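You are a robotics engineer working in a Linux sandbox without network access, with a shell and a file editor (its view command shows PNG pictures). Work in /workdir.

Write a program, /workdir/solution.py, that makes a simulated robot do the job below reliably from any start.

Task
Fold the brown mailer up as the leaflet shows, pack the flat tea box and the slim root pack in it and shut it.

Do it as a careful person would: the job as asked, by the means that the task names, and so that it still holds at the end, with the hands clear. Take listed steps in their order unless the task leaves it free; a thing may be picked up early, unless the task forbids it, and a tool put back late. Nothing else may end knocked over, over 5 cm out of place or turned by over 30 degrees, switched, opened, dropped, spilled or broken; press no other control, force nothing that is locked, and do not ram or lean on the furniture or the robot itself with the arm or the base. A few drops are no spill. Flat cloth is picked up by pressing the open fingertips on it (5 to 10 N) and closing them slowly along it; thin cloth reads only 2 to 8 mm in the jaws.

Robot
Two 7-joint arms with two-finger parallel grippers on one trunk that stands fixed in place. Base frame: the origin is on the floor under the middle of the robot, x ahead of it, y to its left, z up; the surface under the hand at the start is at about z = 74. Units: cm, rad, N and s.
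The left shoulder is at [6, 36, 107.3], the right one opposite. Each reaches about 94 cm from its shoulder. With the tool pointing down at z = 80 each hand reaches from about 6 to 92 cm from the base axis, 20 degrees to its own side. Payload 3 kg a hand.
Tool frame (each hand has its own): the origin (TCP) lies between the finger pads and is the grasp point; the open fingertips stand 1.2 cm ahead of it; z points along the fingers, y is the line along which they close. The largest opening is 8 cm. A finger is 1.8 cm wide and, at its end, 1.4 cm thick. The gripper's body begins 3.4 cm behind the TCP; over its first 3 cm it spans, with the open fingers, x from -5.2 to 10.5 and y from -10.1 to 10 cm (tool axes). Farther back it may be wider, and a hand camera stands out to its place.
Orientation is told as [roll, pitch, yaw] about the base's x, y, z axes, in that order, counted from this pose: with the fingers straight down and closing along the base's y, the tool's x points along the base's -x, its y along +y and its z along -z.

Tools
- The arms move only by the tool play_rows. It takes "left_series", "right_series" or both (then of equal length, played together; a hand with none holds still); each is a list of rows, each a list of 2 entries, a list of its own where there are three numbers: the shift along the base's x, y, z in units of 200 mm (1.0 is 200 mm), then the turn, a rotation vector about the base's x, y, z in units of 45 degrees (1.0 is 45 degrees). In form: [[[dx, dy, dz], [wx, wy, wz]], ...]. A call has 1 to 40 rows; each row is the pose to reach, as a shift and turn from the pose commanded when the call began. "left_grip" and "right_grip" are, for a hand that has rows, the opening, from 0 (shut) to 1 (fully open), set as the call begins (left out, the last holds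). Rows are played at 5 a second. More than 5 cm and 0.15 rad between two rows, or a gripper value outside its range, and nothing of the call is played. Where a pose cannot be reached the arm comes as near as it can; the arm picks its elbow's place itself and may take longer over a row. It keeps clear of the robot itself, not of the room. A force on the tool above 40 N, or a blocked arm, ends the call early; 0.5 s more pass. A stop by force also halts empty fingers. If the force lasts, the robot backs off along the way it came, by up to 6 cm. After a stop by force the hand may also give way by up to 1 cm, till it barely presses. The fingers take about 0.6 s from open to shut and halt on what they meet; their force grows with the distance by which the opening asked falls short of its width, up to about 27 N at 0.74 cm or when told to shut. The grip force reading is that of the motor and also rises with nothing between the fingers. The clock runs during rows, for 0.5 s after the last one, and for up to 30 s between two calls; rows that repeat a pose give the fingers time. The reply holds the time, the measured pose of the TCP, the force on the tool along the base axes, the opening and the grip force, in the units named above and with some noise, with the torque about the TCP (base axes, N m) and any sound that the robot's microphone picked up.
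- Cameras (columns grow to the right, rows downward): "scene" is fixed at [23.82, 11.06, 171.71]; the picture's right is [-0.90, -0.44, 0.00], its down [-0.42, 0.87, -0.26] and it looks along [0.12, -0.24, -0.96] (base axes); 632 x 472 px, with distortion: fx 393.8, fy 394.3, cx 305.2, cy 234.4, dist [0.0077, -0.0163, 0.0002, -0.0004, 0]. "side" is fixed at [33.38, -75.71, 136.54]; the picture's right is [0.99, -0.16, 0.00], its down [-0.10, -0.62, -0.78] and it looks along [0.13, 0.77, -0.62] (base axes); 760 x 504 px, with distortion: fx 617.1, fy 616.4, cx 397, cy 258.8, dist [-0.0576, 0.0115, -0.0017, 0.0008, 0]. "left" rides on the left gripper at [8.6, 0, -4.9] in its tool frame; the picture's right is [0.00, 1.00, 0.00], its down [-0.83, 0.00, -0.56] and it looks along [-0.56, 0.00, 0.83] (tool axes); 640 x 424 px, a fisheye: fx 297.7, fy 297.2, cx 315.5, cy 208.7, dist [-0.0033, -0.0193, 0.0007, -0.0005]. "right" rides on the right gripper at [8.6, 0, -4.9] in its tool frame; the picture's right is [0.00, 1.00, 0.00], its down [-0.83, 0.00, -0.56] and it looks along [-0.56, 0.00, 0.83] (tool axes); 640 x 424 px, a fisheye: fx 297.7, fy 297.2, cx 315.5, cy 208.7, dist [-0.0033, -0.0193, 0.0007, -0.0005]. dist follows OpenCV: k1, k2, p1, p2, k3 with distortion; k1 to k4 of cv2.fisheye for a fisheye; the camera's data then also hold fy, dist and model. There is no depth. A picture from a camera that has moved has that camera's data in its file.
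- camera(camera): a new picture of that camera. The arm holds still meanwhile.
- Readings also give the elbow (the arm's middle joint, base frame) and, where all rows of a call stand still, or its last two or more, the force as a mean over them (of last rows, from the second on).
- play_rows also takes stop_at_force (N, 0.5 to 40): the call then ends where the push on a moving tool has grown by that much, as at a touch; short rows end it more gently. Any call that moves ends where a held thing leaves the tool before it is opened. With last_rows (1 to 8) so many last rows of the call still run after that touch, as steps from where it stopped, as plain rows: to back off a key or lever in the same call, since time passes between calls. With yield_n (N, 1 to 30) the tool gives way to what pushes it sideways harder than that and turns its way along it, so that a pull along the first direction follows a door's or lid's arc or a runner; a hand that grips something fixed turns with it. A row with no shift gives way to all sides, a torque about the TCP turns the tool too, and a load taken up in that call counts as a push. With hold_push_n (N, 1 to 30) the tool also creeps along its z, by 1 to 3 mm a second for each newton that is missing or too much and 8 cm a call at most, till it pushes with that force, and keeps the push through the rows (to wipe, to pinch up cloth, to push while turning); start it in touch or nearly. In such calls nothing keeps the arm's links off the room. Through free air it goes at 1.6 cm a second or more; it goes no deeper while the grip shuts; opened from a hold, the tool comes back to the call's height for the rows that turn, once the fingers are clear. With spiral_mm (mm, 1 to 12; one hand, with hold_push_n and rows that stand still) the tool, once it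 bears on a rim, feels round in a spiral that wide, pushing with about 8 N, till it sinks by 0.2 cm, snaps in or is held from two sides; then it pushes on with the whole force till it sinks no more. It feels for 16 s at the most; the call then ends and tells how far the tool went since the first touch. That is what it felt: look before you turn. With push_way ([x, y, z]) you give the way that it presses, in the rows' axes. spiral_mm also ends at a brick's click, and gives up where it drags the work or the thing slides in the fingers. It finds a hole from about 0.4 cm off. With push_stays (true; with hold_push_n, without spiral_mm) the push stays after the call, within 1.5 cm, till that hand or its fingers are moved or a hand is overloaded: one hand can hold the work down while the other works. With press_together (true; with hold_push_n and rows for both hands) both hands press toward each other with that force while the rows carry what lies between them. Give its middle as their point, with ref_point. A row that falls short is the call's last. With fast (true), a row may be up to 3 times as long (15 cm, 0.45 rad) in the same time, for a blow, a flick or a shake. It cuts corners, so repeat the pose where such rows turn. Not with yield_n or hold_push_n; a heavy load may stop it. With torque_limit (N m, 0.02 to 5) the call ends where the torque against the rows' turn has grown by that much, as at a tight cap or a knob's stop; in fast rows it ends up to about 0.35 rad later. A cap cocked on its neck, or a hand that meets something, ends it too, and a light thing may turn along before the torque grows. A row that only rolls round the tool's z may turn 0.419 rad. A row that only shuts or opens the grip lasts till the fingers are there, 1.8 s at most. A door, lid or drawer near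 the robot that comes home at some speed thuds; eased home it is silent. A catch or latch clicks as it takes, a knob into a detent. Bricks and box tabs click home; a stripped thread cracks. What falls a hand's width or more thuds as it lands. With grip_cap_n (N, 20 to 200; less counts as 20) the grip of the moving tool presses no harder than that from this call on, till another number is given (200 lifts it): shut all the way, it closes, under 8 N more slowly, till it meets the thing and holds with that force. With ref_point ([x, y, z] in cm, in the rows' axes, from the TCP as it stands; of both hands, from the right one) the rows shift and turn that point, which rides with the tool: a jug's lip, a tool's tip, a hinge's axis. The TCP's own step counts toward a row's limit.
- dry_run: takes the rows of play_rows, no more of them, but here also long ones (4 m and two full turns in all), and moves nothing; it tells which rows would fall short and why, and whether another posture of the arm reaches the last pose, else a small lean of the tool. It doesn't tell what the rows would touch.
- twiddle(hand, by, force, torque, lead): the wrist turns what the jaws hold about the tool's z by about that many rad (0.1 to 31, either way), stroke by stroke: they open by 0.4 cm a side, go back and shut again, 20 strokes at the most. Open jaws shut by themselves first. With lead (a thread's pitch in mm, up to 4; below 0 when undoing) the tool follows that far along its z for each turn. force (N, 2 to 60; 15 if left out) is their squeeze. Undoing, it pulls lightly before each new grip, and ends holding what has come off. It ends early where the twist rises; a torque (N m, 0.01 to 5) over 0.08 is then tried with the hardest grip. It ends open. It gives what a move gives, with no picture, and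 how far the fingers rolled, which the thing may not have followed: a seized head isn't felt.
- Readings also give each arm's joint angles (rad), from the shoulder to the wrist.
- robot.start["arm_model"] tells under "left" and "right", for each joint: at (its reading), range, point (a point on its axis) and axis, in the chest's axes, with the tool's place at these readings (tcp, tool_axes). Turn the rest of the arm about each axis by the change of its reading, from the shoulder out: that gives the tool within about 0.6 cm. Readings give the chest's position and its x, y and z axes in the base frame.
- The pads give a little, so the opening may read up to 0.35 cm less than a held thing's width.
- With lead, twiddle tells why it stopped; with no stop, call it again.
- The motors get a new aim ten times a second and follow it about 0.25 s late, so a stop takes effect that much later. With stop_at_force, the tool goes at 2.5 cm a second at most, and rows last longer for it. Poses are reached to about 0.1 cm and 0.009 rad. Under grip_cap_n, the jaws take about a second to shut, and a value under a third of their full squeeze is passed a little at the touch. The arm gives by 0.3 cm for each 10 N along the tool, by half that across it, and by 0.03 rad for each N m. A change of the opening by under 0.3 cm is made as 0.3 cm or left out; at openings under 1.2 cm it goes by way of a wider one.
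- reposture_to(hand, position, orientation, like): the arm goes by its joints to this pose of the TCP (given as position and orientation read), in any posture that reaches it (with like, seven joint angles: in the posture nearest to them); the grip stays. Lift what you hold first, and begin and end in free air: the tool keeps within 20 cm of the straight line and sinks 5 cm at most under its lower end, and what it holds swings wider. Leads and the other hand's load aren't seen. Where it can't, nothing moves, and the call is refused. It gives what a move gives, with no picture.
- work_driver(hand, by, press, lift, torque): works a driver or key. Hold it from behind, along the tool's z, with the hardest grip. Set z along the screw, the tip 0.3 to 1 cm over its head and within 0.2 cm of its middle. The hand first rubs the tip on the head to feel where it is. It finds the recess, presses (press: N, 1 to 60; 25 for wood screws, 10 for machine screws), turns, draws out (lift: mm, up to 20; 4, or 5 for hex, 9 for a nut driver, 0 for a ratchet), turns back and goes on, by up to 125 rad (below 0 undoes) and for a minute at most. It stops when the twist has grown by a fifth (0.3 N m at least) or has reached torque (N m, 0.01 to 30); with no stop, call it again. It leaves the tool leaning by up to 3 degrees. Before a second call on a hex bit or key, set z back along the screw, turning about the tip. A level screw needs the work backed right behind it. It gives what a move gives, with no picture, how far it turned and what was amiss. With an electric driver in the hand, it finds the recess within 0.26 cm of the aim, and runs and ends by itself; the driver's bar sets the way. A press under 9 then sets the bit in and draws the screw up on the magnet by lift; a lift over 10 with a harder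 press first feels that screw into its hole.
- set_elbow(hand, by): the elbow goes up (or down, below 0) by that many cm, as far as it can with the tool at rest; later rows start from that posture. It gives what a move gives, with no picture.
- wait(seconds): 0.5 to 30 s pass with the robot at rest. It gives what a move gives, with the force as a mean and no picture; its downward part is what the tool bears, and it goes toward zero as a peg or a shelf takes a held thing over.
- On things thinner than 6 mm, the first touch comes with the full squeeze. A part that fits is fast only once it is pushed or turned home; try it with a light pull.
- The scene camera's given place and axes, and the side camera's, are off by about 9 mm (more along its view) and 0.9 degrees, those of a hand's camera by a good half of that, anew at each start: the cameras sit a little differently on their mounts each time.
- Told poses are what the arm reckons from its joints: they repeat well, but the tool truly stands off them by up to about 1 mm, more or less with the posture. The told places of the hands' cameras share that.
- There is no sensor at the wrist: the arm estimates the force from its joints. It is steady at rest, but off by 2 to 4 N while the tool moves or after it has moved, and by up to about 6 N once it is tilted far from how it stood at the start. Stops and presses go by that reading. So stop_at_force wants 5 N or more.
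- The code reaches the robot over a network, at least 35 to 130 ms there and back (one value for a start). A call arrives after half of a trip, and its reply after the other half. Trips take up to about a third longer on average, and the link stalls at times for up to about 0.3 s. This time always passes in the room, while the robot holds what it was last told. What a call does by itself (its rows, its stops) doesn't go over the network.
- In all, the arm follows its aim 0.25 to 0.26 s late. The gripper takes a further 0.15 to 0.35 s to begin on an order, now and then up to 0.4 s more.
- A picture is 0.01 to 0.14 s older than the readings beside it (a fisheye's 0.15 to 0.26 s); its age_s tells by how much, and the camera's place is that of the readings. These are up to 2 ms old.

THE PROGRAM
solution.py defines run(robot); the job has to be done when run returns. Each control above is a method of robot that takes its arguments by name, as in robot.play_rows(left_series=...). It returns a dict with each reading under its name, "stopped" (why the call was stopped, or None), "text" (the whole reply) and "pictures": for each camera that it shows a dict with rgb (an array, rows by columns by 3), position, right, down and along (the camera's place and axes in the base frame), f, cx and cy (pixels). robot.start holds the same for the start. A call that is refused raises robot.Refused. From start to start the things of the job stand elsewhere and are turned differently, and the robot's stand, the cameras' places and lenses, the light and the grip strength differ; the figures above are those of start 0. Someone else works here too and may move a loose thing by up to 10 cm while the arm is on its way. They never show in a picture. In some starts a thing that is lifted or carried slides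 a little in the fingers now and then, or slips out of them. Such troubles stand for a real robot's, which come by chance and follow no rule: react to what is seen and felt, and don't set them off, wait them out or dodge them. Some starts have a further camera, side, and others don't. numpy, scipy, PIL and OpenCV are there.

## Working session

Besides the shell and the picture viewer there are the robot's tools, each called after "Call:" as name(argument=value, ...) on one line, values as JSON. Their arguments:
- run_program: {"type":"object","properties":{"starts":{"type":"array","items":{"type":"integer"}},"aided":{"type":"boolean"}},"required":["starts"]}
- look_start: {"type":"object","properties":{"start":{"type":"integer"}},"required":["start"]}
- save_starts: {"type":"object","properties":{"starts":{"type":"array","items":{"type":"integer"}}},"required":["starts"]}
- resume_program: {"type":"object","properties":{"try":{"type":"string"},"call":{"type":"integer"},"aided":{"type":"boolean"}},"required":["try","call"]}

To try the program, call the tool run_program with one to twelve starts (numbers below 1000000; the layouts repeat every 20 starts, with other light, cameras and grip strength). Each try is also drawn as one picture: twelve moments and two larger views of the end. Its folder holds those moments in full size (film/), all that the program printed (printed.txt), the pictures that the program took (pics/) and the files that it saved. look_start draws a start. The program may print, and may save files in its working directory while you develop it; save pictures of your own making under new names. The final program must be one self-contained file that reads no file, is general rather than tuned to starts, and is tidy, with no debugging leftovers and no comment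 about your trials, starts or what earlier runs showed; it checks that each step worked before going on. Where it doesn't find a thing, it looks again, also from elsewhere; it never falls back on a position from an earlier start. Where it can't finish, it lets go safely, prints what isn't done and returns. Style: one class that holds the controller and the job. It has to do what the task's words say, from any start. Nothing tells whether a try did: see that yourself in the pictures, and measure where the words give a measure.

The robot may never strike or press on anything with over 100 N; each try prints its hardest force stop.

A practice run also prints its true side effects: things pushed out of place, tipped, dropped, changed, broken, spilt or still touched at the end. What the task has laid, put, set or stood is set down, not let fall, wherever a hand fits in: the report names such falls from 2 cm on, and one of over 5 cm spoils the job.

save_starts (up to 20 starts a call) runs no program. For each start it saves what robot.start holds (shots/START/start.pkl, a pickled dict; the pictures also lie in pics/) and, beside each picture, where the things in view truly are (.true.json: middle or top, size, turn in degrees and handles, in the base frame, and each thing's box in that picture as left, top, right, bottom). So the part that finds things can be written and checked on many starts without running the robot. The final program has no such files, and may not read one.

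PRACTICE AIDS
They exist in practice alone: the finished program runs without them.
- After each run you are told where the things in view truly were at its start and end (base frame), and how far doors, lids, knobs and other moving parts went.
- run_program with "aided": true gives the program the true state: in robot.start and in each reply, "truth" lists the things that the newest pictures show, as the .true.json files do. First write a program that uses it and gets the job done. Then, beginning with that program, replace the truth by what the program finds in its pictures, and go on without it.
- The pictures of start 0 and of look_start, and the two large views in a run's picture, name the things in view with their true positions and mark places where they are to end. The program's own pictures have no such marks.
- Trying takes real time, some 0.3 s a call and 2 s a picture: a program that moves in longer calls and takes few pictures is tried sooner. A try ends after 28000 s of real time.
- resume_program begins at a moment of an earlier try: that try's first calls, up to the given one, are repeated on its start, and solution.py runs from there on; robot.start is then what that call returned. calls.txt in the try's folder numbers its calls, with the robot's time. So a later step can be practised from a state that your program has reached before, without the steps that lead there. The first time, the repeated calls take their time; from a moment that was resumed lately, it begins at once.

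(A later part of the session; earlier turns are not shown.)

Call:
run_program(starts=[16,15,0,11,5], aided=true)

```text
start 16: the program ran to its end; ended at 125 s after 57 calls; force stops 1, the hardest at 52 N; side effects: none; picture: runs/016_start16/film.png
truly, at the start (base frame, cm): brown mailer middle [37.9, -2.7, 74.1], turned -78.0 degrees; flat tea box middle [39.2, -30.9, 74.8], turned -13.0 degrees; brown mailer inside top [38.3, -2.6, 74.3], turned -78.0 degrees; slim root pack middle [39.0, 27.5, 74.8], turned -101.0 degrees; leaflet middle [80.1, -15.9, 87.3], turned -88.0 degrees; brown mailer left lid wing middle [50.5, 9.0, 74.1], turned to 0.0 degrees (shut 90.0, open 0.0); muslin middle [48.9, -44.4, 75.8], its own corners [[57.9, -46.8, 74.5], [54.6, -39.7, 74.1], [41.7, -37.0, 74.1], [44.6, -53.7, 74.1]], 23% lying open; brown mailer tuck flap middle [59.2, 1.9, 74.1], turned to -0.0 degrees (shut 90.0, open 0.0); brown mailer right lid wing middle [54.3, -8.1, 74.1], turned to 0.0 degrees (shut 90.0, open 0.0); brown mailer right inner wall middle [41.5, -19.3, 74.1], turned to -0.0 degrees (shut 90.0, open 0.0); brown mailer right back ear middle [47.1, -10.4, 74.1], turned to 0.0 degrees (shut 90.0, open 0.0); brown mailer lid middle [52.4, 0.4, 74.1], turned to -0.0 degrees (shut 90.0, open 0.0); brown mailer left back ear middle [43.1, 8.1, 74.1], turned to 0.0 degrees (shut 90.0, open 0.0); brown mailer right wall top middle [40.9, -16.3, 74.1], turned to -0.0 degrees (shut 90.0, open 0.0); brown mailer right outer wall middle [40.2, -13.2, 74.1], turned to -0.0 degrees (shut 90.0, open 0.0); brown mailer back wall middle [45.3, -1.1, 74.1], turned to -0.0 degrees (shut 90.0, open 0.0)
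truly, at the end (base frame, cm): brown mailer middle [35.5, -2.5, 74.2], turned -93.0 degrees; flat tea box middle [39.2, -30.9, 74.8], turned -13.0 degrees; brown mailer inside top [35.9, -2.5, 74.3], turned -93.0 degrees; slim root pack middle [39.0, 27.5, 74.8], turned -101.0 degrees; brown mailer right lid wing middle [49.9, -11.9, 74.2], turned to 0.0 degrees (shut 90.0, open 0.0); brown mailer tuck flap middle [57.3, -3.5, 74.1], turned to 0.0 degrees (shut 90.0, open 0.0); brown mailer right back ear middle [42.4, -12.3, 74.2], turned to 0.0 degrees (shut 90.0, open 0.0); brown mailer lid middle [50.4, -3.2, 74.1], turned to -0.0 degrees (shut 90.0, open 0.0); leaflet middle [80.1, -15.9, 87.3], turned -88.0 degrees; brown mailer back wall middle [43.0, -2.8, 74.2], turned to -0.0 degrees (shut 90.0, open 0.0); brown mailer right wall top middle [34.8, -16.3, 74.2], turned to -0.0 degrees (shut 90.0, open 0.0); brown mailer right inner wall middle [34.7, -19.4, 74.2], turned to -0.0 degrees (shut 90.0, open 0.0); brown mailer right outer wall middle [35.0, -13.1, 74.2], turned to 0.0 degrees (shut 90.0, open 0.0); brown mailer left lid wing middle [50.8, 5.5, 74.2], turned to 0.0 degrees (shut 90.0, open 0.0); muslin middle [48.9, -44.4, 75.8], its own corners [[57.9, -46.8, 74.5], [54.6, -39.7, 74.1], [41.7, -37.0, 74.1], [44.6, -53.7, 74.1]], 23% lying open; brown mailer left back ear middle [43.3, 6.7, 74.2], turned to 0.0 degrees (shut 90.0, open 0.0)
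truly, parts that move: brown mailer left lid wing turns from 90 (shut) to 0 (open) degrees: 0 at the start, 0 to 0 on the way, 0 at the end; brown mailer tuck flap turns from 90 (shut) to 0 (open) degrees: -0 at the start, -0 to -0 on the way, 0 at the end; brown mailer right lid wing turns from 90 (shut) to 0 (open) degrees: 0 at the start, 0 to 0 on the way, 0 at the end; brown mailer right inner wall turns from 90 (shut) to 0 (open) degrees: -0 at the start, -0 to -0 on the way, -0 at the end; brown mailer right back ear turns from 90 (shut) to 0 (open) degrees: 0 at the start, 0 to 0 on the way, 0 at the end; brown mailer lid turns from 90 (shut) to 0 (open) degrees: -0 at the start, -0 to -0 on the way, -0 at the end; brown mailer left back ear turns from 90 (shut) to 0 (open) degrees: 0 at the start, 0 to 0 on the way, 0 at the end; brown mailer right wall top turns from 90 (shut) to 0 (open) degrees: -0 at the start, -0 to -0 on the way, -0 at the end
fit [37.92 -2.72 74.  ] -77.72 11
goal [34.78 -2.36 74.  ] -96.5
fit [35.47 -2.4  74.  ] -92.82 13
   >> 24.0 ["right hand out of reach, approached as far as the arm can: row 21 (row 21: the arm would meet the robot's body"]
   short right 2.77
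   >> 24.8 ["right hand out of reach, approached as far as the arm can: row 1 (row 1: the arm would meet the robot's body; "]
   short right 7.73
90 finger r 6.94 a 6.7 FW 0.0 [-0.83 -1.54  1.2 ] [-0.    0.03  0.1 ] 0
140 finger r 4.30 a 139.4 FW 0.0 [ 1.14 -0.74  1.3 ] [-0.    0.03  0.1 ] 0
rest finger r 4.48 a 50.5 FW 0.0 [ 0.18 -1.59  0.8 ] [-0.    0.03  0.1 ] 0
rev finger r 4.70 a 82.3 FW 0.0 [ 0.78 -1.66  0.6 ] [0.1  0.03 0.1 ] 0
rest finger r 9.41 a 109.6 FW 0.0 [ 0.7  -0.07  0.4 ] [0.1  0.03 0.1 ] 0
rev finger r 3.95 a 56.5 FW 0.0 [-0.75 -1.04  1.9 ] [0.1  0.03 0.1 ] 0
rest finger r 9.41 a 110.0 FW 0.0 [-0.34 -1.32  0.4 ] [0.1  0.03 0.1 ] 0
rev finger r 3.27 a 24.6 FW 0.0 [ 1.72 -0.42  1.1 ] [0.1  0.03 0.1 ] 0
rest finger r 9.46 a 109.8 FW 0.0 [0.28 0.41 0.3 ] [0.1  0.03 0.1 ] 0
   >> 80.8 ['right hand out of reach, approached as far as the arm can: row 1 (row 1: the arm would meet the other arm; sho']
   short right 9.74
   >> 81.7 ['right hand out of reach, approached as far as the arm can: row 1 (row 1: the arm would meet the other arm; sho']
   short right 22.39
   >> 83.2 ['stopped in row 4 (left hand): the force on the tool passed its limit at 52 N (the readings are from after the ']
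   short right 0.97
pose (array([ 44.9 , -13.63,  92.89]), array([[-1.  , -0.  ,  0.03],
       [-0.  ,  1.  ,  0.02],
       [-0.03,  0.02, -1.  ]]))
pose (array([ 44.99, -13.92,  91.97]), array([[ 0., -1., -0.],
       [-1., -0.,  0.],
       [-0.,  0., -1.]]))
45 h 1.47 down in tool [-0.7   0.    0.71] [-0.482, 0.794, 0.675, 2.154, 0.848, 0.435, 0.803]
55 h 1.69 down in tool [-0.82 -0.01  0.57] [-0.586, 0.873, 0.726, 2.124, 0.932, 0.541, 0.648]
65 h 2.79 down in tool [-0.9   0.01  0.43] [-0.654, 0.918, 0.735, 2.094, 0.974, 0.696, 0.581]

start 15: the program crashed; ended at 21 s after 15 calls; force stops 0; side effects: parcel is still touched; picture: runs/016_start15/film.png
truly, at the start (base frame, cm): brown mailer middle [35.6, 10.9, 74.1], turned -70.0 degrees; flat tea box middle [33.6, -20.9, 74.8], turned -146.0 degrees; brown mailer inside top [36.0, 11.1, 74.3], turned -70.0 degrees; slim root pack middle [35.6, 38.4, 74.8], turned 104.0 degrees; brown mailer left lid wing middle [46.6, 24.2, 74.1], turned to 0.0 degrees (shut 90.0, open 0.0); brown mailer left back ear middle [39.3, 22.4, 74.1], turned to 0.0 degrees (shut 90.0, open 0.0); brown mailer tuck flap middle [56.1, 18.3, 74.1], turned to -0.0 degrees (shut 90.0, open 0.0); brown mailer lid middle [49.6, 16.0, 74.1], turned to -0.0 degrees (shut 90.0, open 0.0); folded yellow t-shirt middle [44.7, 67.9, 76.9], turned -87.0 degrees; brown mailer left inner wall middle [29.8, 26.9, 74.1], turned to -0.0 degrees (shut 90.0, open 0.0); brown mailer left wall top middle [30.9, 24.0, 74.1], turned to -0.0 degrees (shut 90.0, open 0.0); folded yellow t-shirt middle [46.4, 68.4, 74.9], turned -90.0 degrees; brown mailer left outer wall middle [32.0, 21.0, 74.1], turned to -0.0 degrees (shut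 90.0, open 0.0); leaflet middle [76.7, 15.1, 87.3], turned -95.0 degrees; brown mailer back wall middle [42.7, 13.5, 74.1], turned to -0.0 degrees (shut 90.0, open 0.0); brown mailer right lid wing middle [52.5, 7.7, 74.1], turned to 0.0 degrees (shut 90.0, open 0.0)
truly, at the end (base frame, cm): brown mailer middle [32.6, 10.8, 74.1], turned -84.0 degrees; flat tea box middle [33.6, -20.9, 74.8], turned -146.0 degrees; brown mailer inside top [33.0, 10.9, 74.3], turned -84.0 degrees; slim root pack middle [35.6, 38.4, 74.8], turned 104.0 degrees; brown mailer back wall middle [40.1, 11.6, 74.2], turned to 0.0 degrees (shut 90.0, open 0.0); brown mailer front wall middle [25.2, 10.1, 74.2], turned to 0.0 degrees (shut 90.0, open 0.0); brown mailer left back ear middle [39.0, 21.0, 74.2], turned to 0.0 degrees (shut 90.0, open 0.0); brown mailer left outer wall middle [31.6, 21.5, 74.2], turned to 0.0 degrees (shut 90.0, open 0.0); brown mailer right back ear middle [40.9, 2.1, 74.2], turned to 0.0 degrees (shut 90.0, open 0.0); brown mailer right outer wall middle [33.7, 0.2, 74.2], turned to 0.0 degrees (shut 90.0, open 0.0); brown mailer lid middle [47.4, 12.3, 74.2], turned to 0.0 degrees (shut 90.0, open 0.0); brown mailer left front ear middle [24.4, 19.6, 74.2], turned to 0.0 degrees (shut 90.0, open 0.0); brown mailer right front ear middle [26.3, 0.7, 74.2], turned to 0.0 degrees (shut 90.0, open 0.0); brown mailer left wall top middle [31.3, 24.6, 74.2], turned to 0.1 degrees (shut 90.0, open 0.0); brown mailer right wall top middle [34.0, -3.0, 74.2], turned to 0.0 degrees (shut 90.0, open 0.0); brown mailer left lid wing middle [46.5, 21.0, 74.2], turned to 0.0 degrees (shut 90.0, open 0.0)
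truly, parts that move: brown mailer left lid wing turns from 90 (shut) to 0 (open) degrees: 0 at the start, 0 to 0 on the way, 0 at the end; brown mailer left back ear turns from 90 (shut) to 0 (open) degrees: 0 at the start, 0 to 0 on the way, 0 at the end; brown mailer tuck flap turns from 90 (shut) to 0 (open) degrees: -0 at the start, -0 to -0 on the way, -0 at the end; brown mailer lid turns from 90 (shut) to 0 (open) degrees: -0 at the start, -0 to -0 on the way, 0 at the end; brown mailer left inner wall turns from 90 (shut) to 0 (open) degrees: -0 at the start, -0 to -0 on the way, -0 at the end; brown mailer left wall top turns from 90 (shut) to 0 (open) degrees: -0 at the start, -0 to 0.1 on the way, 0.1 at the end; brown mailer left outer wall turns from 90 (shut) to 0 (open) degrees: -0 at the start, -0 to -0 on the way, 0 at the end; brown mailer back wall turns from 90 (shut) to 0 (open) degrees: -0 at the start, -0 to -0 on the way, 0 at the end
fit [35.61 10.93 74.  ] -70.16 10
goal [31.75 10.88 74.  ] -89.2
fit [32.64 10.83 74.  ] -84.37 13
   >> 20.4 ['right hand out of reach, approached as far as the arm can: row 5 (row 5: the arm would meet the other arm; sho']
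   short right 28.9
   >> 21.2 ['right hand out of reach, approached as far as the arm can: row 1 (row 1: the arm would meet the other arm; sho']
   short right 23.71
Traceback (most recent call last):
  File "solution.py", line 113, in run
    d.path({'right':[arc(a,rr(a)) for a in np.linspace(-15,90,18)]},hold=3); rep('90')
    ~~~~~~^^^^^^^^^^^^^^^^^^^^^^^^^^^^^^^^^^^^^^^^^^^^^^^^^^^^^^^^^^^^^^^^^
  File "solution.py", line 43, in path
    s.s=s.r.play_rows(**a)
        ~~~~~~~~~~~~~^^^^^
Refused: row 1 steps farther than a row can; nothing moved

start 0: the program crashed; ended at 22 s after 15 calls; force stops 0; side effects: parcel is still touched; picture: runs/016_start0/film.png
truly, at the start (base frame, cm): brown mailer middle [38.0, -7.6, 74.1], turned -110.0 degrees; flat tea box middle [43.3, -32.7, 74.8], turned -162.0 degrees; brown mailer inside top [38.4, -7.7, 74.3], turned -110.0 degrees; slim root pack middle [40.9, 21.9, 74.8], turned -169.0 degrees; brown mailer right lid wing middle [49.0, -20.9, 74.1], turned to 0.0 degrees (shut 90.0, open 0.0); muslin middle [47.8, -47.4, 75.8], its own corners [[56.9, -49.3, 74.5], [53.3, -42.4, 74.1], [40.3, -40.4, 74.1], [44.0, -56.9, 74.1]], 23% lying open; brown mailer right back ear middle [41.7, -19.0, 74.1], turned to 0.0 degrees (shut 90.0, open 0.0); brown mailer right inner wall middle [32.2, -23.6, 74.1], turned to -0.0 degrees (shut 90.0, open 0.0); brown mailer right wall top middle [33.3, -20.7, 74.1], turned to -0.0 degrees (shut 90.0, open 0.0); brown mailer right outer wall middle [34.4, -17.7, 74.1], turned to -0.0 degrees (shut 90.0, open 0.0); brown mailer left inner wall middle [43.8, 8.4, 74.1], turned to -0.0 degrees (shut 90.0, open 0.0); brown mailer left wall top middle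 [42.7, 5.5, 74.1], turned to -0.0 degrees (shut 90.0, open 0.0); brown mailer lid middle [52.0, -12.6, 74.1], turned to -0.0 degrees (shut 90.0, open 0.0); brown mailer left back ear middle [48.1, -1.2, 74.1], turned to 0.0 degrees (shut 90.0, open 0.0); brown mailer back wall middle [45.1, -10.2, 74.1], turned to -0.0 degrees (shut 90.0, open 0.0); brown mailer left outer wall middle [41.6, 2.5, 74.1], turned to -0.0 degrees (shut 90.0, open 0.0)
truly, at the end (base frame, cm): brown mailer middle [34.3, -7.5, 74.1], turned -94.0 degrees; flat tea box middle [43.3, -32.7, 74.8], turned -162.0 degrees; brown mailer inside top [34.7, -7.5, 74.3], turned -94.0 degrees; slim root pack middle [40.9, 21.9, 74.8], turned -169.0 degrees; brown mailer back wall middle [41.8, -8.0, 74.1], turned to 0.0 degrees (shut 90.0, open 0.0); brown mailer front wall middle [26.9, -7.0, 74.2], turned to 0.0 degrees (shut 90.0, open 0.0); brown mailer left back ear middle [42.3, 1.5, 74.2], turned to 0.0 degrees (shut 90.0, open 0.0); brown mailer left outer wall middle [35.0, 3.2, 74.2], turned to 0.0 degrees (shut 90.0, open 0.0); brown mailer right back ear middle [41.0, -17.5, 74.2], turned to 0.0 degrees (shut 90.0, open 0.0); brown mailer right outer wall middle [33.6, -18.2, 74.2], turned to 0.0 degrees (shut 90.0, open 0.0); brown mailer lid middle [49.1, -8.5, 74.1], turned to -0.0 degrees (shut 90.0, open 0.0); brown mailer left front ear middle [27.6, 2.5, 74.2], turned to 0.0 degrees (shut 90.0, open 0.0); brown mailer right front ear middle [26.3, -16.5, 74.2], turned to 0.0 degrees (shut 90.0, open 0.0); brown mailer left wall top middle [35.2, 6.4, 74.2], turned to 0.1 degrees (shut 90.0, open 0.0); brown mailer right wall top middle [33.4, -21.3, 74.2], turned to 0.0 degrees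 (shut 90.0, open 0.0); brown mailer left lid wing middle [49.7, 0.2, 74.2], turned to 0.0 degrees (shut 90.0, open 0.0)
truly, parts that move: brown mailer right lid wing turns from 90 (shut) to 0 (open) degrees: 0 at the start, 0 to 0 on the way, 0 at the end; brown mailer right back ear turns from 90 (shut) to 0 (open) degrees: 0 at the start, 0 to 0 on the way, 0 at the end; brown mailer right inner wall turns from 90 (shut) to 0 (open) degrees: -0 at the start, -0 to -0 on the way, 0 at the end; brown mailer right wall top turns from 90 (shut) to 0 (open) degrees: -0 at the start, -0 to -0 on the way, 0 at the end; brown mailer right outer wall turns from 90 (shut) to 0 (open) degrees: -0 at the start, -0 to -0 on the way, 0 at the end; brown mailer left inner wall turns from 90 (shut) to 0 (open) degrees: -0 at the start, -0 to -0 on the way, -0 at the end; brown mailer left wall top turns from 90 (shut) to 0 (open) degrees: -0 at the start, -0 to 0.1 on the way, 0.1 at the end; brown mailer lid turns from 90 (shut) to 0 (open) degrees: -0 at the start, -0 to -0 on the way, -0 at the end
fit [38.01 -7.61 74.  ] -109.8 12
goal [31.54 -7.18 74.  ] -93.8
fit [34.28 -7.47 74.  ] -93.87 13
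   >> 21.1 ['right hand out of reach, approached as far as the arm can: row 1 (row 1: joint 2, 4 at its end (1 is at the sh']
   short right 31.16
   >> 21.8 ['right hand out of reach, approached as far as the arm can: row 1 (row 1: joint 2, 4 at its end (1 is at the sh']
   short right 26.67
Traceback (most recent call last):
  File "solution.py", line 113, in run
    d.path({'right':[arc(a,rr(a)) for a in np.linspace(-15,90,18)]},hold=3); rep('90')
    ~~~~~~^^^^^^^^^^^^^^^^^^^^^^^^^^^^^^^^^^^^^^^^^^^^^^^^^^^^^^^^^^^^^^^^^
  File "solution.py", line 43, in path
    s.s=s.r.play_rows(**a)
        ~~~~~~~~~~~~~^^^^^
Refused: row 1 steps farther than a row can; nothing moved

start 11: the program ran to its end; ended at 42 s after 20 calls; force stops 1, the hardest at 40 N; side effects: parcel is still touched; parcel front is still touched; picture: runs/016_start11/film.png
truly, at the start (base frame, cm): brown mailer middle [47.0, -12.2, 74.1], turned -71.0 degrees; flat tea box middle [44.9, -36.4, 74.8], turned -132.0 degrees; brown mailer inside top [47.4, -12.0, 74.3], turned -71.0 degrees; slim root pack middle [45.3, 15.3, 74.8], turned -14.0 degrees; muslin middle [58.8, -47.5, 75.8], its own corners [[68.0, -48.8, 74.5], [64.0, -42.1, 74.1], [50.8, -40.9, 74.1], [55.6, -57.2, 74.1]], 23% lying open; brown mailer right inner wall middle [52.6, -28.2, 74.1], turned to -0.0 degrees (shut 90.0, open 0.0); brown mailer right wall top middle [51.6, -25.3, 74.1], turned to -0.0 degrees (shut 90.0, open 0.0); brown mailer right front ear middle [43.2, -23.6, 74.1], turned to -0.0 degrees (shut 90.0, open 0.0); brown mailer right outer wall middle [50.6, -22.3, 74.1], turned to -0.0 degrees (shut 90.0, open 0.0); brown mailer left inner wall middle [41.4, 3.9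, 74.1], turned to -0.0 degrees (shut 90.0, open 0.0); brown mailer left wall top middle [42.5, 0.9, 74.1], turned to -0.0 degrees (shut 90.0, open 0.0); brown mailer left outer wall middle [43.5, -2.1, 74.1], turned to -0.0 degrees (shut 90.0, open 0.0); brown mailer left front ear middle [37.0, -5.6, 74.1], turned to -0.0 degrees (shut 90.0, open 0.0); brown mailer left back ear middle [50.8, -0.8, 74.1], turned to 0.0 degrees (shut 90.0, open 0.0); brown mailer right back ear middle [57.1, -18.7, 74.1], turned to 0.0 degrees (shut 90.0, open 0.0); brown mailer left lid wing middle [58.1, 1.0, 74.1], turned to 0.0 degrees (shut 90.0, open 0.0)
truly, at the end (base frame, cm): brown mailer middle [42.3, -12.0, 74.6], turned -83.0 degrees; flat tea box middle [42.6, -37.8, 74.8], turned -114.0 degrees; brown mailer inside top [42.7, -11.9, 74.7], turned -83.0 degrees; slim root pack middle [45.3, 15.3, 74.8], turned -14.0 degrees; brown mailer front wall middle [35.7, -12.8, 77.0], turned to 36.8 degrees (shut 90.0, open 0.0); brown mailer back wall middle [49.7, -11.0, 74.4], turned to 10.4 degrees (shut 90.0, open 0.0); brown mailer right front ear middle [37.0, -22.2, 77.0], turned to 0.0 degrees (shut 90.0, open 0.0); brown mailer right outer wall middle [43.7, -22.6, 74.7], turned to 1.5 degrees (shut 90.0, open 0.0); brown mailer right back ear middle [50.8, -20.4, 74.4], turned to 0.0 degrees (shut 90.0, open 0.0); brown mailer left outer wall middle [40.9, -1.4, 74.7], turned to 1.4 degrees (shut 90.0, open 0.0); brown mailer left back ear middle [48.3, -1.6, 74.4], turned to 0.1 degrees (shut 90.0, open 0.0); brown mailer left front ear middle [34.5, -3.4, 77.0], turned to 0.1 degrees (shut 90.0, open 0.0); brown mailer lid middle [57.0, -10.0, 75.0], turned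 to 0.2 degrees (shut 90.0, open 0.0); brown mailer right wall top middle [44.2, -25.7, 74.8], turned to 0.0 degrees (shut 90.0, open 0.0); brown mailer left wall top middle [40.5, 1.8, 74.8], turned to 0.2 degrees (shut 90.0, open 0.0); brown mailer right lid wing middle [58.1, -18.7, 74.9], turned to 0.0 degrees (shut 90.0, open 0.0)
truly, parts that move: brown mailer right inner wall turns from 90 (shut) to 0 (open) degrees: -0 at the start, -0 to -0 on the way, 0 at the end; brown mailer right wall top turns from 90 (shut) to 0 (open) degrees: -0 at the start, -0 to -0 on the way, 0 at the end; brown mailer right front ear turns from 90 (shut) to 0 (open) degrees: -0 at the start, -0 to -0 on the way, 0 at the end; brown mailer right outer wall turns from 90 (shut) to 0 (open) degrees: -0 at the start, -0 to 4.3 on the way, 1.5 at the end; brown mailer left inner wall turns from 90 (shut) to 0 (open) degrees: -0 at the start, -0 to -0 on the way, 0 at the end; brown mailer left wall top turns from 90 (shut) to 0 (open) degrees: -0 at the start, -0 to 0.2 on the way, 0.2 at the end; brown mailer left outer wall turns from 90 (shut) to 0 (open) degrees: -0 at the start, -0 to 4.4 on the way, 1.4 at the end; brown mailer left front ear turns from 90 (shut) to 0 (open) degrees: -0 at the start, -0 to 0.1 on the way, 0.1 at the end
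fit [ 47.02 -12.18  74.  ] -70.74 12
   short left 0.66
goal [ 39.29 -12.11  74.  ] -90.5
fit [ 41.6  -11.92  74.  ] -82.92 12
   >> 27.2 ["right hand out of reach, approached as far as the arm can: row 23 (row 23: the arm would meet the robot's body"]
   short right 2.1
   >> 30.4 ['stopped in row 13 (left hand): the force on the tool passed its limit at 40 N (the readings are from after the']
90 finger r 4.54 a 46.7 FW 39.0 [0.74 1.12 0.4 ] [0.13 0.39 0.5 ] 5
140 finger r 4.05 a 134.4 FW 44.9 [  0.32 -18.48   2.2 ] [0.21 1.79 2.2 ] 26
rest finger r 4.50 a 51.1 FW 36.8 [0.79 1.51 1.5 ] [0.17 0.68 0.6 ] 6

start 5: the program ran to its end; ended at 43 s after 20 calls; force stops 0; side effects: parcel is still touched; picture: runs/016_start5/film.png
truly, at the start (base frame, cm): brown mailer middle [53.1, -9.5, 74.1], turned -103.0 degrees; flat tea box middle [56.3, -37.3, 74.8], turned 169.0 degrees; brown mailer inside top [53.5, -9.6, 74.3], turned -103.0 degrees; slim root pack middle [55.3, 18.7, 74.8], turned -57.0 degrees; brown mailer left inner wall middle [56.9, 7.0, 74.1], turned to -0.0 degrees (shut 90.0, open 0.0); brown mailer left wall top middle [56.2, 4.0, 74.1], turned to -0.0 degrees (shut 90.0, open 0.0); brown mailer right inner wall middle [49.2, -26.1, 74.1], turned to -0.0 degrees (shut 90.0, open 0.0); brown mailer right wall top middle [49.9, -23.1, 74.1], turned to -0.0 degrees (shut 90.0, open 0.0); brown mailer right outer wall middle [50.7, -20.0, 74.1], turned to -0.0 degrees (shut 90.0, open 0.0); brown mailer left outer wall middle [55.5, 0.9, 74.1], turned to -0.0 degrees (shut 90.0, open 0.0); brown mailer right back ear middle [58.1, -20.4, 74.1], turned to 0.0 degrees (shut 90.0, open 0.0); brown mailer left front ear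 middle [48.1, 1.4, 74.1], turned to -0.0 degrees (shut 90.0, open 0.0); brown mailer left back ear middle [62.4, -1.9, 74.1], turned to 0.0 degrees (shut 90.0, open 0.0); brown mailer right front ear middle [43.8, -17.1, 74.1], turned to -0.0 degrees (shut 90.0, open 0.0); brown mailer right lid wing middle [65.5, -21.4, 74.1], turned to 0.0 degrees (shut 90.0, open 0.0); brown mailer left lid wing middle [69.5, -4.3, 74.1], turned to 0.0 degrees (shut 90.0, open 0.0)
truly, at the end (base frame, cm): brown mailer middle [47.1, -9.1, 74.1], turned -90.0 degrees; flat tea box middle [56.3, -37.3, 74.8], turned 169.0 degrees; brown mailer inside top [47.5, -9.1, 74.3], turned -90.0 degrees; slim root pack middle [55.3, 18.7, 74.8], turned -57.0 degrees; brown mailer front wall middle [41.9, -9.1, 76.9], turned to 79.3 degrees (shut 90.0, open 0.0); brown mailer back wall middle [54.6, -9.0, 74.2], turned to 0.1 degrees (shut 90.0, open 0.0); brown mailer right front ear middle [41.9, -18.6, 76.8], turned to -1.3 degrees (shut 90.0, open 0.0); brown mailer right back ear middle [54.5, -18.5, 74.2], turned to 0.0 degrees (shut 90.0, open 0.0); brown mailer left back ear middle [54.4, 0.5, 74.2], turned to 0.0 degrees (shut 90.0, open 0.0); brown mailer right outer wall middle [47.1, -19.8, 74.2], turned to 0.0 degrees (shut 90.0, open 0.0); brown mailer left outer wall middle [47.0, 1.6, 74.2], turned to 0.0 degrees (shut 90.0, open 0.0); brown mailer left front ear middle [41.8, 0.4, 76.8], turned to -1.3 degrees (shut 90.0, open 0.0); brown mailer lid middle [61.9, -9.0, 74.2], turned to -0.0 degrees (shut 90.0, open 0.0); brown mailer right wall top middle [47.1, -23.0, 74.2], turned to 0.0 degrees (shut 90.0, open 0.0); brown mailer left wall top middle [47.0, 4.8, 74.2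], turned to 0.1 degrees (shut 90.0, open 0.0); brown mailer right lid wing middle [61.9, -17.8, 74.2], turned to 0.0 degrees (shut 90.0, open 0.0)
truly, parts that move: brown mailer left inner wall turns from 90 (shut) to 0 (open) degrees: -0 at the start, -0 to -0 on the way, -0 at the end; brown mailer left wall top turns from 90 (shut) to 0 (open) degrees: -0 at the start, -0 to 0.1 on the way, 0.1 at the end; brown mailer right inner wall turns from 90 (shut) to 0 (open) degrees: -0 at the start, -0 to -0 on the way, 0 at the end; brown mailer right wall top turns from 90 (shut) to 0 (open) degrees: -0 at the start, -0 to -0 on the way, 0 at the end; brown mailer right outer wall turns from 90 (shut) to 0 (open) degrees: -0 at the start, -0 to -0 on the way, 0 at the end; brown mailer left outer wall turns from 90 (shut) to 0 (open) degrees: -0 at the start, -0 to -0 on the way, 0 at the end; brown mailer right back ear turns from 90 (shut) to 0 (open) degrees: 0 at the start, 0 to 0 on the way, 0 at the end; brown mailer left front ear turns from 90 (shut) to 0 (open) degrees: -0 at the start, -2.5 to -0 on the way, -1.3 at the end
fit [53.08 -9.52 74.  ] -103.05 13
   short left 0.69
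goal [44.09 -9.01 74.  ] -93.3
fit [46.82 -8.9  74.  ] -90.03 13
90 finger r 4.40 a 87.7 FW 86.3 [ 1.6 -3.5 -0.8] [0.2  0.28 0.1 ] 0
140 finger r 4.38 a 136.1 FW 135.7 [ 1.9 -1.6  5.6] [0.2  0.28 0.1 ] 0
rest finger r 4.56 a 50.5 FW 79.3 [1.7 0.9 0.9] [0.2  0.28 0.1 ] 0
```

```bash
cd /workdir && ls -la . dev runs 2>/dev/null | head -80 && cat dev/lib.py
```

```text
.:
total 52
drwxr-xr-x  8 agent agent 4096 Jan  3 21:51 .
drwxr-xr-x 22 root  root  4096 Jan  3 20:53 ..
drwxr-xr-x  2 agent agent 4096 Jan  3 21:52 dev
-rwxr-xr-x  1 agent agent   44 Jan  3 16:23 mk.sh
drwxr-xr-x  2 agent agent 4096 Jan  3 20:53 pics
drwxr-xr-x 21 agent agent 4096 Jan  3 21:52 runs
drwxr-xr-x 22 agent agent 4096 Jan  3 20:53 shots
-rw-r--r--  1 agent agent 8206 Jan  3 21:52 solution.py
drwxr-xr-x  3 agent agent 4096 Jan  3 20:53 start0
drwxr-xr-x  2 agent agent 4096 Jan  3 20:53 v

dev:
total 56
drwxr-xr-x 2 agent agent 4096 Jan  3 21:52 .
drwxr-xr-x 8 agent agent 4096 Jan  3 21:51 ..
-rw-r--r-- 1 agent agent  894 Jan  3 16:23 e1.py
-rw-r--r-- 1 agent agent 1824 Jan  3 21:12 e2.py
-rw-r--r-- 1 agent agent 1274 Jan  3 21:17 e3.py
-rw-r--r-- 1 agent agent 1748 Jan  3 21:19 e4.py
-rw-r--r-- 1 agent agent 1811 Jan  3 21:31 e5.py
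-rw-r--r-- 1 agent agent 1217 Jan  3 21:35 e6.py
-rw-r--r-- 1 agent agent 2949 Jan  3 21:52 e7.py
-rw-r--r-- 1 agent agent 1308 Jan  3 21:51 edge0.py
-rw-r--r-- 1 agent agent  557 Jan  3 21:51 edges.py
-rw-r--r-- 1 agent agent 1345 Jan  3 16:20 geo.py
-rw-r--r-- 1 agent agent 4700 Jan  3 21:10 lib.py

runs:
total 84
drwxr-xr-x 21 agent agent 4096 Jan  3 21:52 .
drwxr-xr-x  8 agent agent 4096 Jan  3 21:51 ..
drwxr-xr-x  2 agent agent 4096 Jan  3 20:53 002_start7
drwxr-xr-x  2 agent agent 4096 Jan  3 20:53 003_start7
drwxr-xr-x  3 agent agent 4096 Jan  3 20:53 004_start14
drwxr-xr-x  2 agent agent 4096 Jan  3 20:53 005_start15
drwxr-xr-x  2 agent agent 4096 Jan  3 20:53 006_start16
drwxr-xr-x  2 agent agent 4096 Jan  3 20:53 007_start16
drwxr-xr-x  4 agent agent 4096 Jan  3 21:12 008_start16
drwxr-xr-x  4 agent agent 4096 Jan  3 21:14 009_start16
drwxr-xr-x  4 agent agent 4096 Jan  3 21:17 010_start16
drwxr-xr-x  4 agent agent 4096 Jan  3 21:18 011_start16
drwxr-xr-x  4 agent agent 4096 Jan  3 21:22 012_start16
drwxr-xr-x  4 agent agent 4096 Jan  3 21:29 013_start16
drwxr-xr-x  4 agent agent 4096 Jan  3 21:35 014_start16
drwxr-xr-x  4 agent agent 4096 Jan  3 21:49 015_start16
drwxr-xr-x  4 agent agent 4096 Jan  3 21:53 016_start0
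drwxr-xr-x  4 agent agent 4096 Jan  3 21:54 016_start11
drwxr-xr-x  4 agent agent 4096 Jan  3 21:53 016_start15
drwxr-xr-x  4 agent agent 4096 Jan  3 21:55 016_start16
drwxr-xr-x  4 agent agent 4096 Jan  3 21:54 016_start5
import numpy as np, pickle, math
from scipy.spatial.transform import Rotation as Rot, Slerp
np.set_printoptions(precision=2,suppress=True,linewidth=200)
R0=np.diag([-1.,1,-1])
def rx(a): return Rot.from_euler('x',a,degrees=True).as_matrix()
def ry(a): return Rot.from_euler('y',a,degrees=True).as_matrix()
def rz(a): return Rot.from_euler('z',a,degrees=True).as_matrix()
def V(*a): return np.array(a,float)
class Dev:
    def __init__(s,robot):
        s.r=robot; s.s=robot.start; s.cmd={}; s.T={}
        for h in ('left','right'): s.sync(h)
        s.upd()
    def upd(s):
        for t in s.s.get('truth') or []: s.T[t['name'].replace('brown mailer ','')]=t
    def pose(s,h):
        return V(*s.s[h+'_position']), Rot.from_euler('xyz',s.s[h+'_orientation']).as_matrix()@R0
    def sync(s,h): s.cmd[h]=s.pose(h)
    def F(s,h): return V(*s.s[h+'_contact_force'])
    def extra(s):
        return [l for l in s.s['text'].split('\n') if not l.startswith(('left_','right_','chest','t:','left joints','right joints'))]
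    def path(s,paths,grips={},v=3.0,w=0.12,hold=0,**kw):
        n=max(len(p) for p in paths.values())
        P={h:[s.cmd[h]]+list(p)+[p[-1]]*(n-len(p)) for h,p in paths.items()}
        out={h:[] for h in P}
        for i in range(n):
            k=1
            for h in P:
                (a,A),(b,B)=P[h][i],P[h][i+1]
                k=max(k,math.ceil(np.linalg.norm(b-a)/v-1e-6),math.ceil(Rot.from_matrix(B@A.T).magnitude()/w-1e-6))
            for h in P:
                (a,A),(b,B)=P[h][i],P[h][i+1]
                rv=Rot.from_matrix(B@A.T).as_rotvec()
                for j in range(1,k+1): out[h].append((a+(b-a)*j/k,Rot.from_rotvec(rv*j/k).as_matrix()@A))
        for h in out: out[h]+=[out[h][-1]]*hold
        N=len(out[h])
        for i in range(0,N,24):
            a=dict(kw)
            for h in out:
                p0,A=s.cmd[h]
                a[h+'_series']=[[((p-p0)/20).tolist(),(Rot.from_matrix(B@A.T).as_rotvec()/(np.pi/4)).tolist()] for p,B in out[h][i:i+24]]
                if h in grips: a[h+'_grip']=grips[h]/8
            s.s=s.r.play_rows(**a)
            for h in out: s.cmd[h]=out[h][i:i+24][-1]
            e=s.extra()
            e=[l[:110] for l in e if 'as much as was asked' not in l and 'stops so far' not in l]
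            if e: print('   >>',s.s['t'],e)
            if s.s['stopped'] or 'hold_push_n' in kw:
                for h in out: s.sync(h)
                if s.s['stopped']: return False
            else:
                for h in out:
                    d=np.linalg.norm(s.pose(h)[0]-s.cmd[h][0])
                    if d>0.6: print('   short',h,round(d,2)); s.sync(h)
        return True
    def go(s,h,p=None,R=None,grip=None,d=None,**kw):
        p=s.cmd[h][0] if p is None else p
        if d is not None: p=p+d
        R=s.cmd[h][1] if R is None else R
        return s.path({h:[(p,R)]},{} if grip is None else {h:grip},**kw)
    def look(s,c='scene'):
        s.s={**s.s,**s.r.camera(camera=c)}; s.upd(); return s.s['pictures'][c]
    def angles(s,tag='',cams=('scene',)):
        seen={}
        for c in cams:
            s.look(c)
            for t in s.s.get('truth') or []: seen[t['name'].replace('brown mailer ','')]=t
        m=seen.get('brown mailer',{})
        ab=lambda k:''.join(w[0] for w in k.split()).upper()
        print(tag,'t',s.s['t'],m.get('centre'),m.get('yaw'),'tilt',m.get('tilt'),' '.join(f"{ab(k)}={t['now']:.0f}" for k,t in sorted(seen.items()) if abs(t.get('now',0))>0.9))
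    def frame(s):
        m=s.T['brown mailer']; s.M=rz(m['yaw']); s.o=V(m['centre'][0],m['centre'][1],74)
    def W(s,*p): return s.o+s.M@V(*p)
    def L(s,p): return s.M.T@(p-s.o)
    FLAT={'back wall':(0,7.5),'front wall':(0,-7.5),'left back ear':(-9.49,7.35),'right back ear':(9.49,7.35),'left front ear':(-9.49,-7.35),'right front ear':(9.49,-7.35),'left inner wall':(-16.99,0),'right inner wall':(16.99,0),'left lid wing':(-8.75,14.82),'right lid wing':(8.75,14.82),'left outer wall':(-10.7,0),'right outer wall':(10.7,0),'lid':(0,14.84),'tuck flap':(0,21.79),'brown mailer':(0,0),'left wall top':(-13.89,0),'right wall top':(13.89,0)}
    def fitflat(s):
        ks=[k for k in s.FLAT if k in s.T]
        A=np.array([s.FLAT[k] for k in ks]); B=np.array([s.T[k]['centre'][:2] for k in ks])
        a=A-A.mean(0); b=B-B.mean(0)
        yaw=np.degrees(np.arctan2((a[:,0]*b[:,1]-a[:,1]*b[:,0]).sum(),(a*b).sum()))
        s.M=rz(yaw); s.o=V(*(B.mean(0)-s.M[:2,:2]@A.mean(0)),74)
        print('fit',s.o,round(yaw,2),len(ks))
    def O(s,cam,tx=0,ty=0):
        """tool pointing down, camera toward direction cam (deg in mailer frame), then tilted about mailer X, Y"""
        return s.M@rx(tx)@ry(ty)@rz(cam+180)@R0
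```

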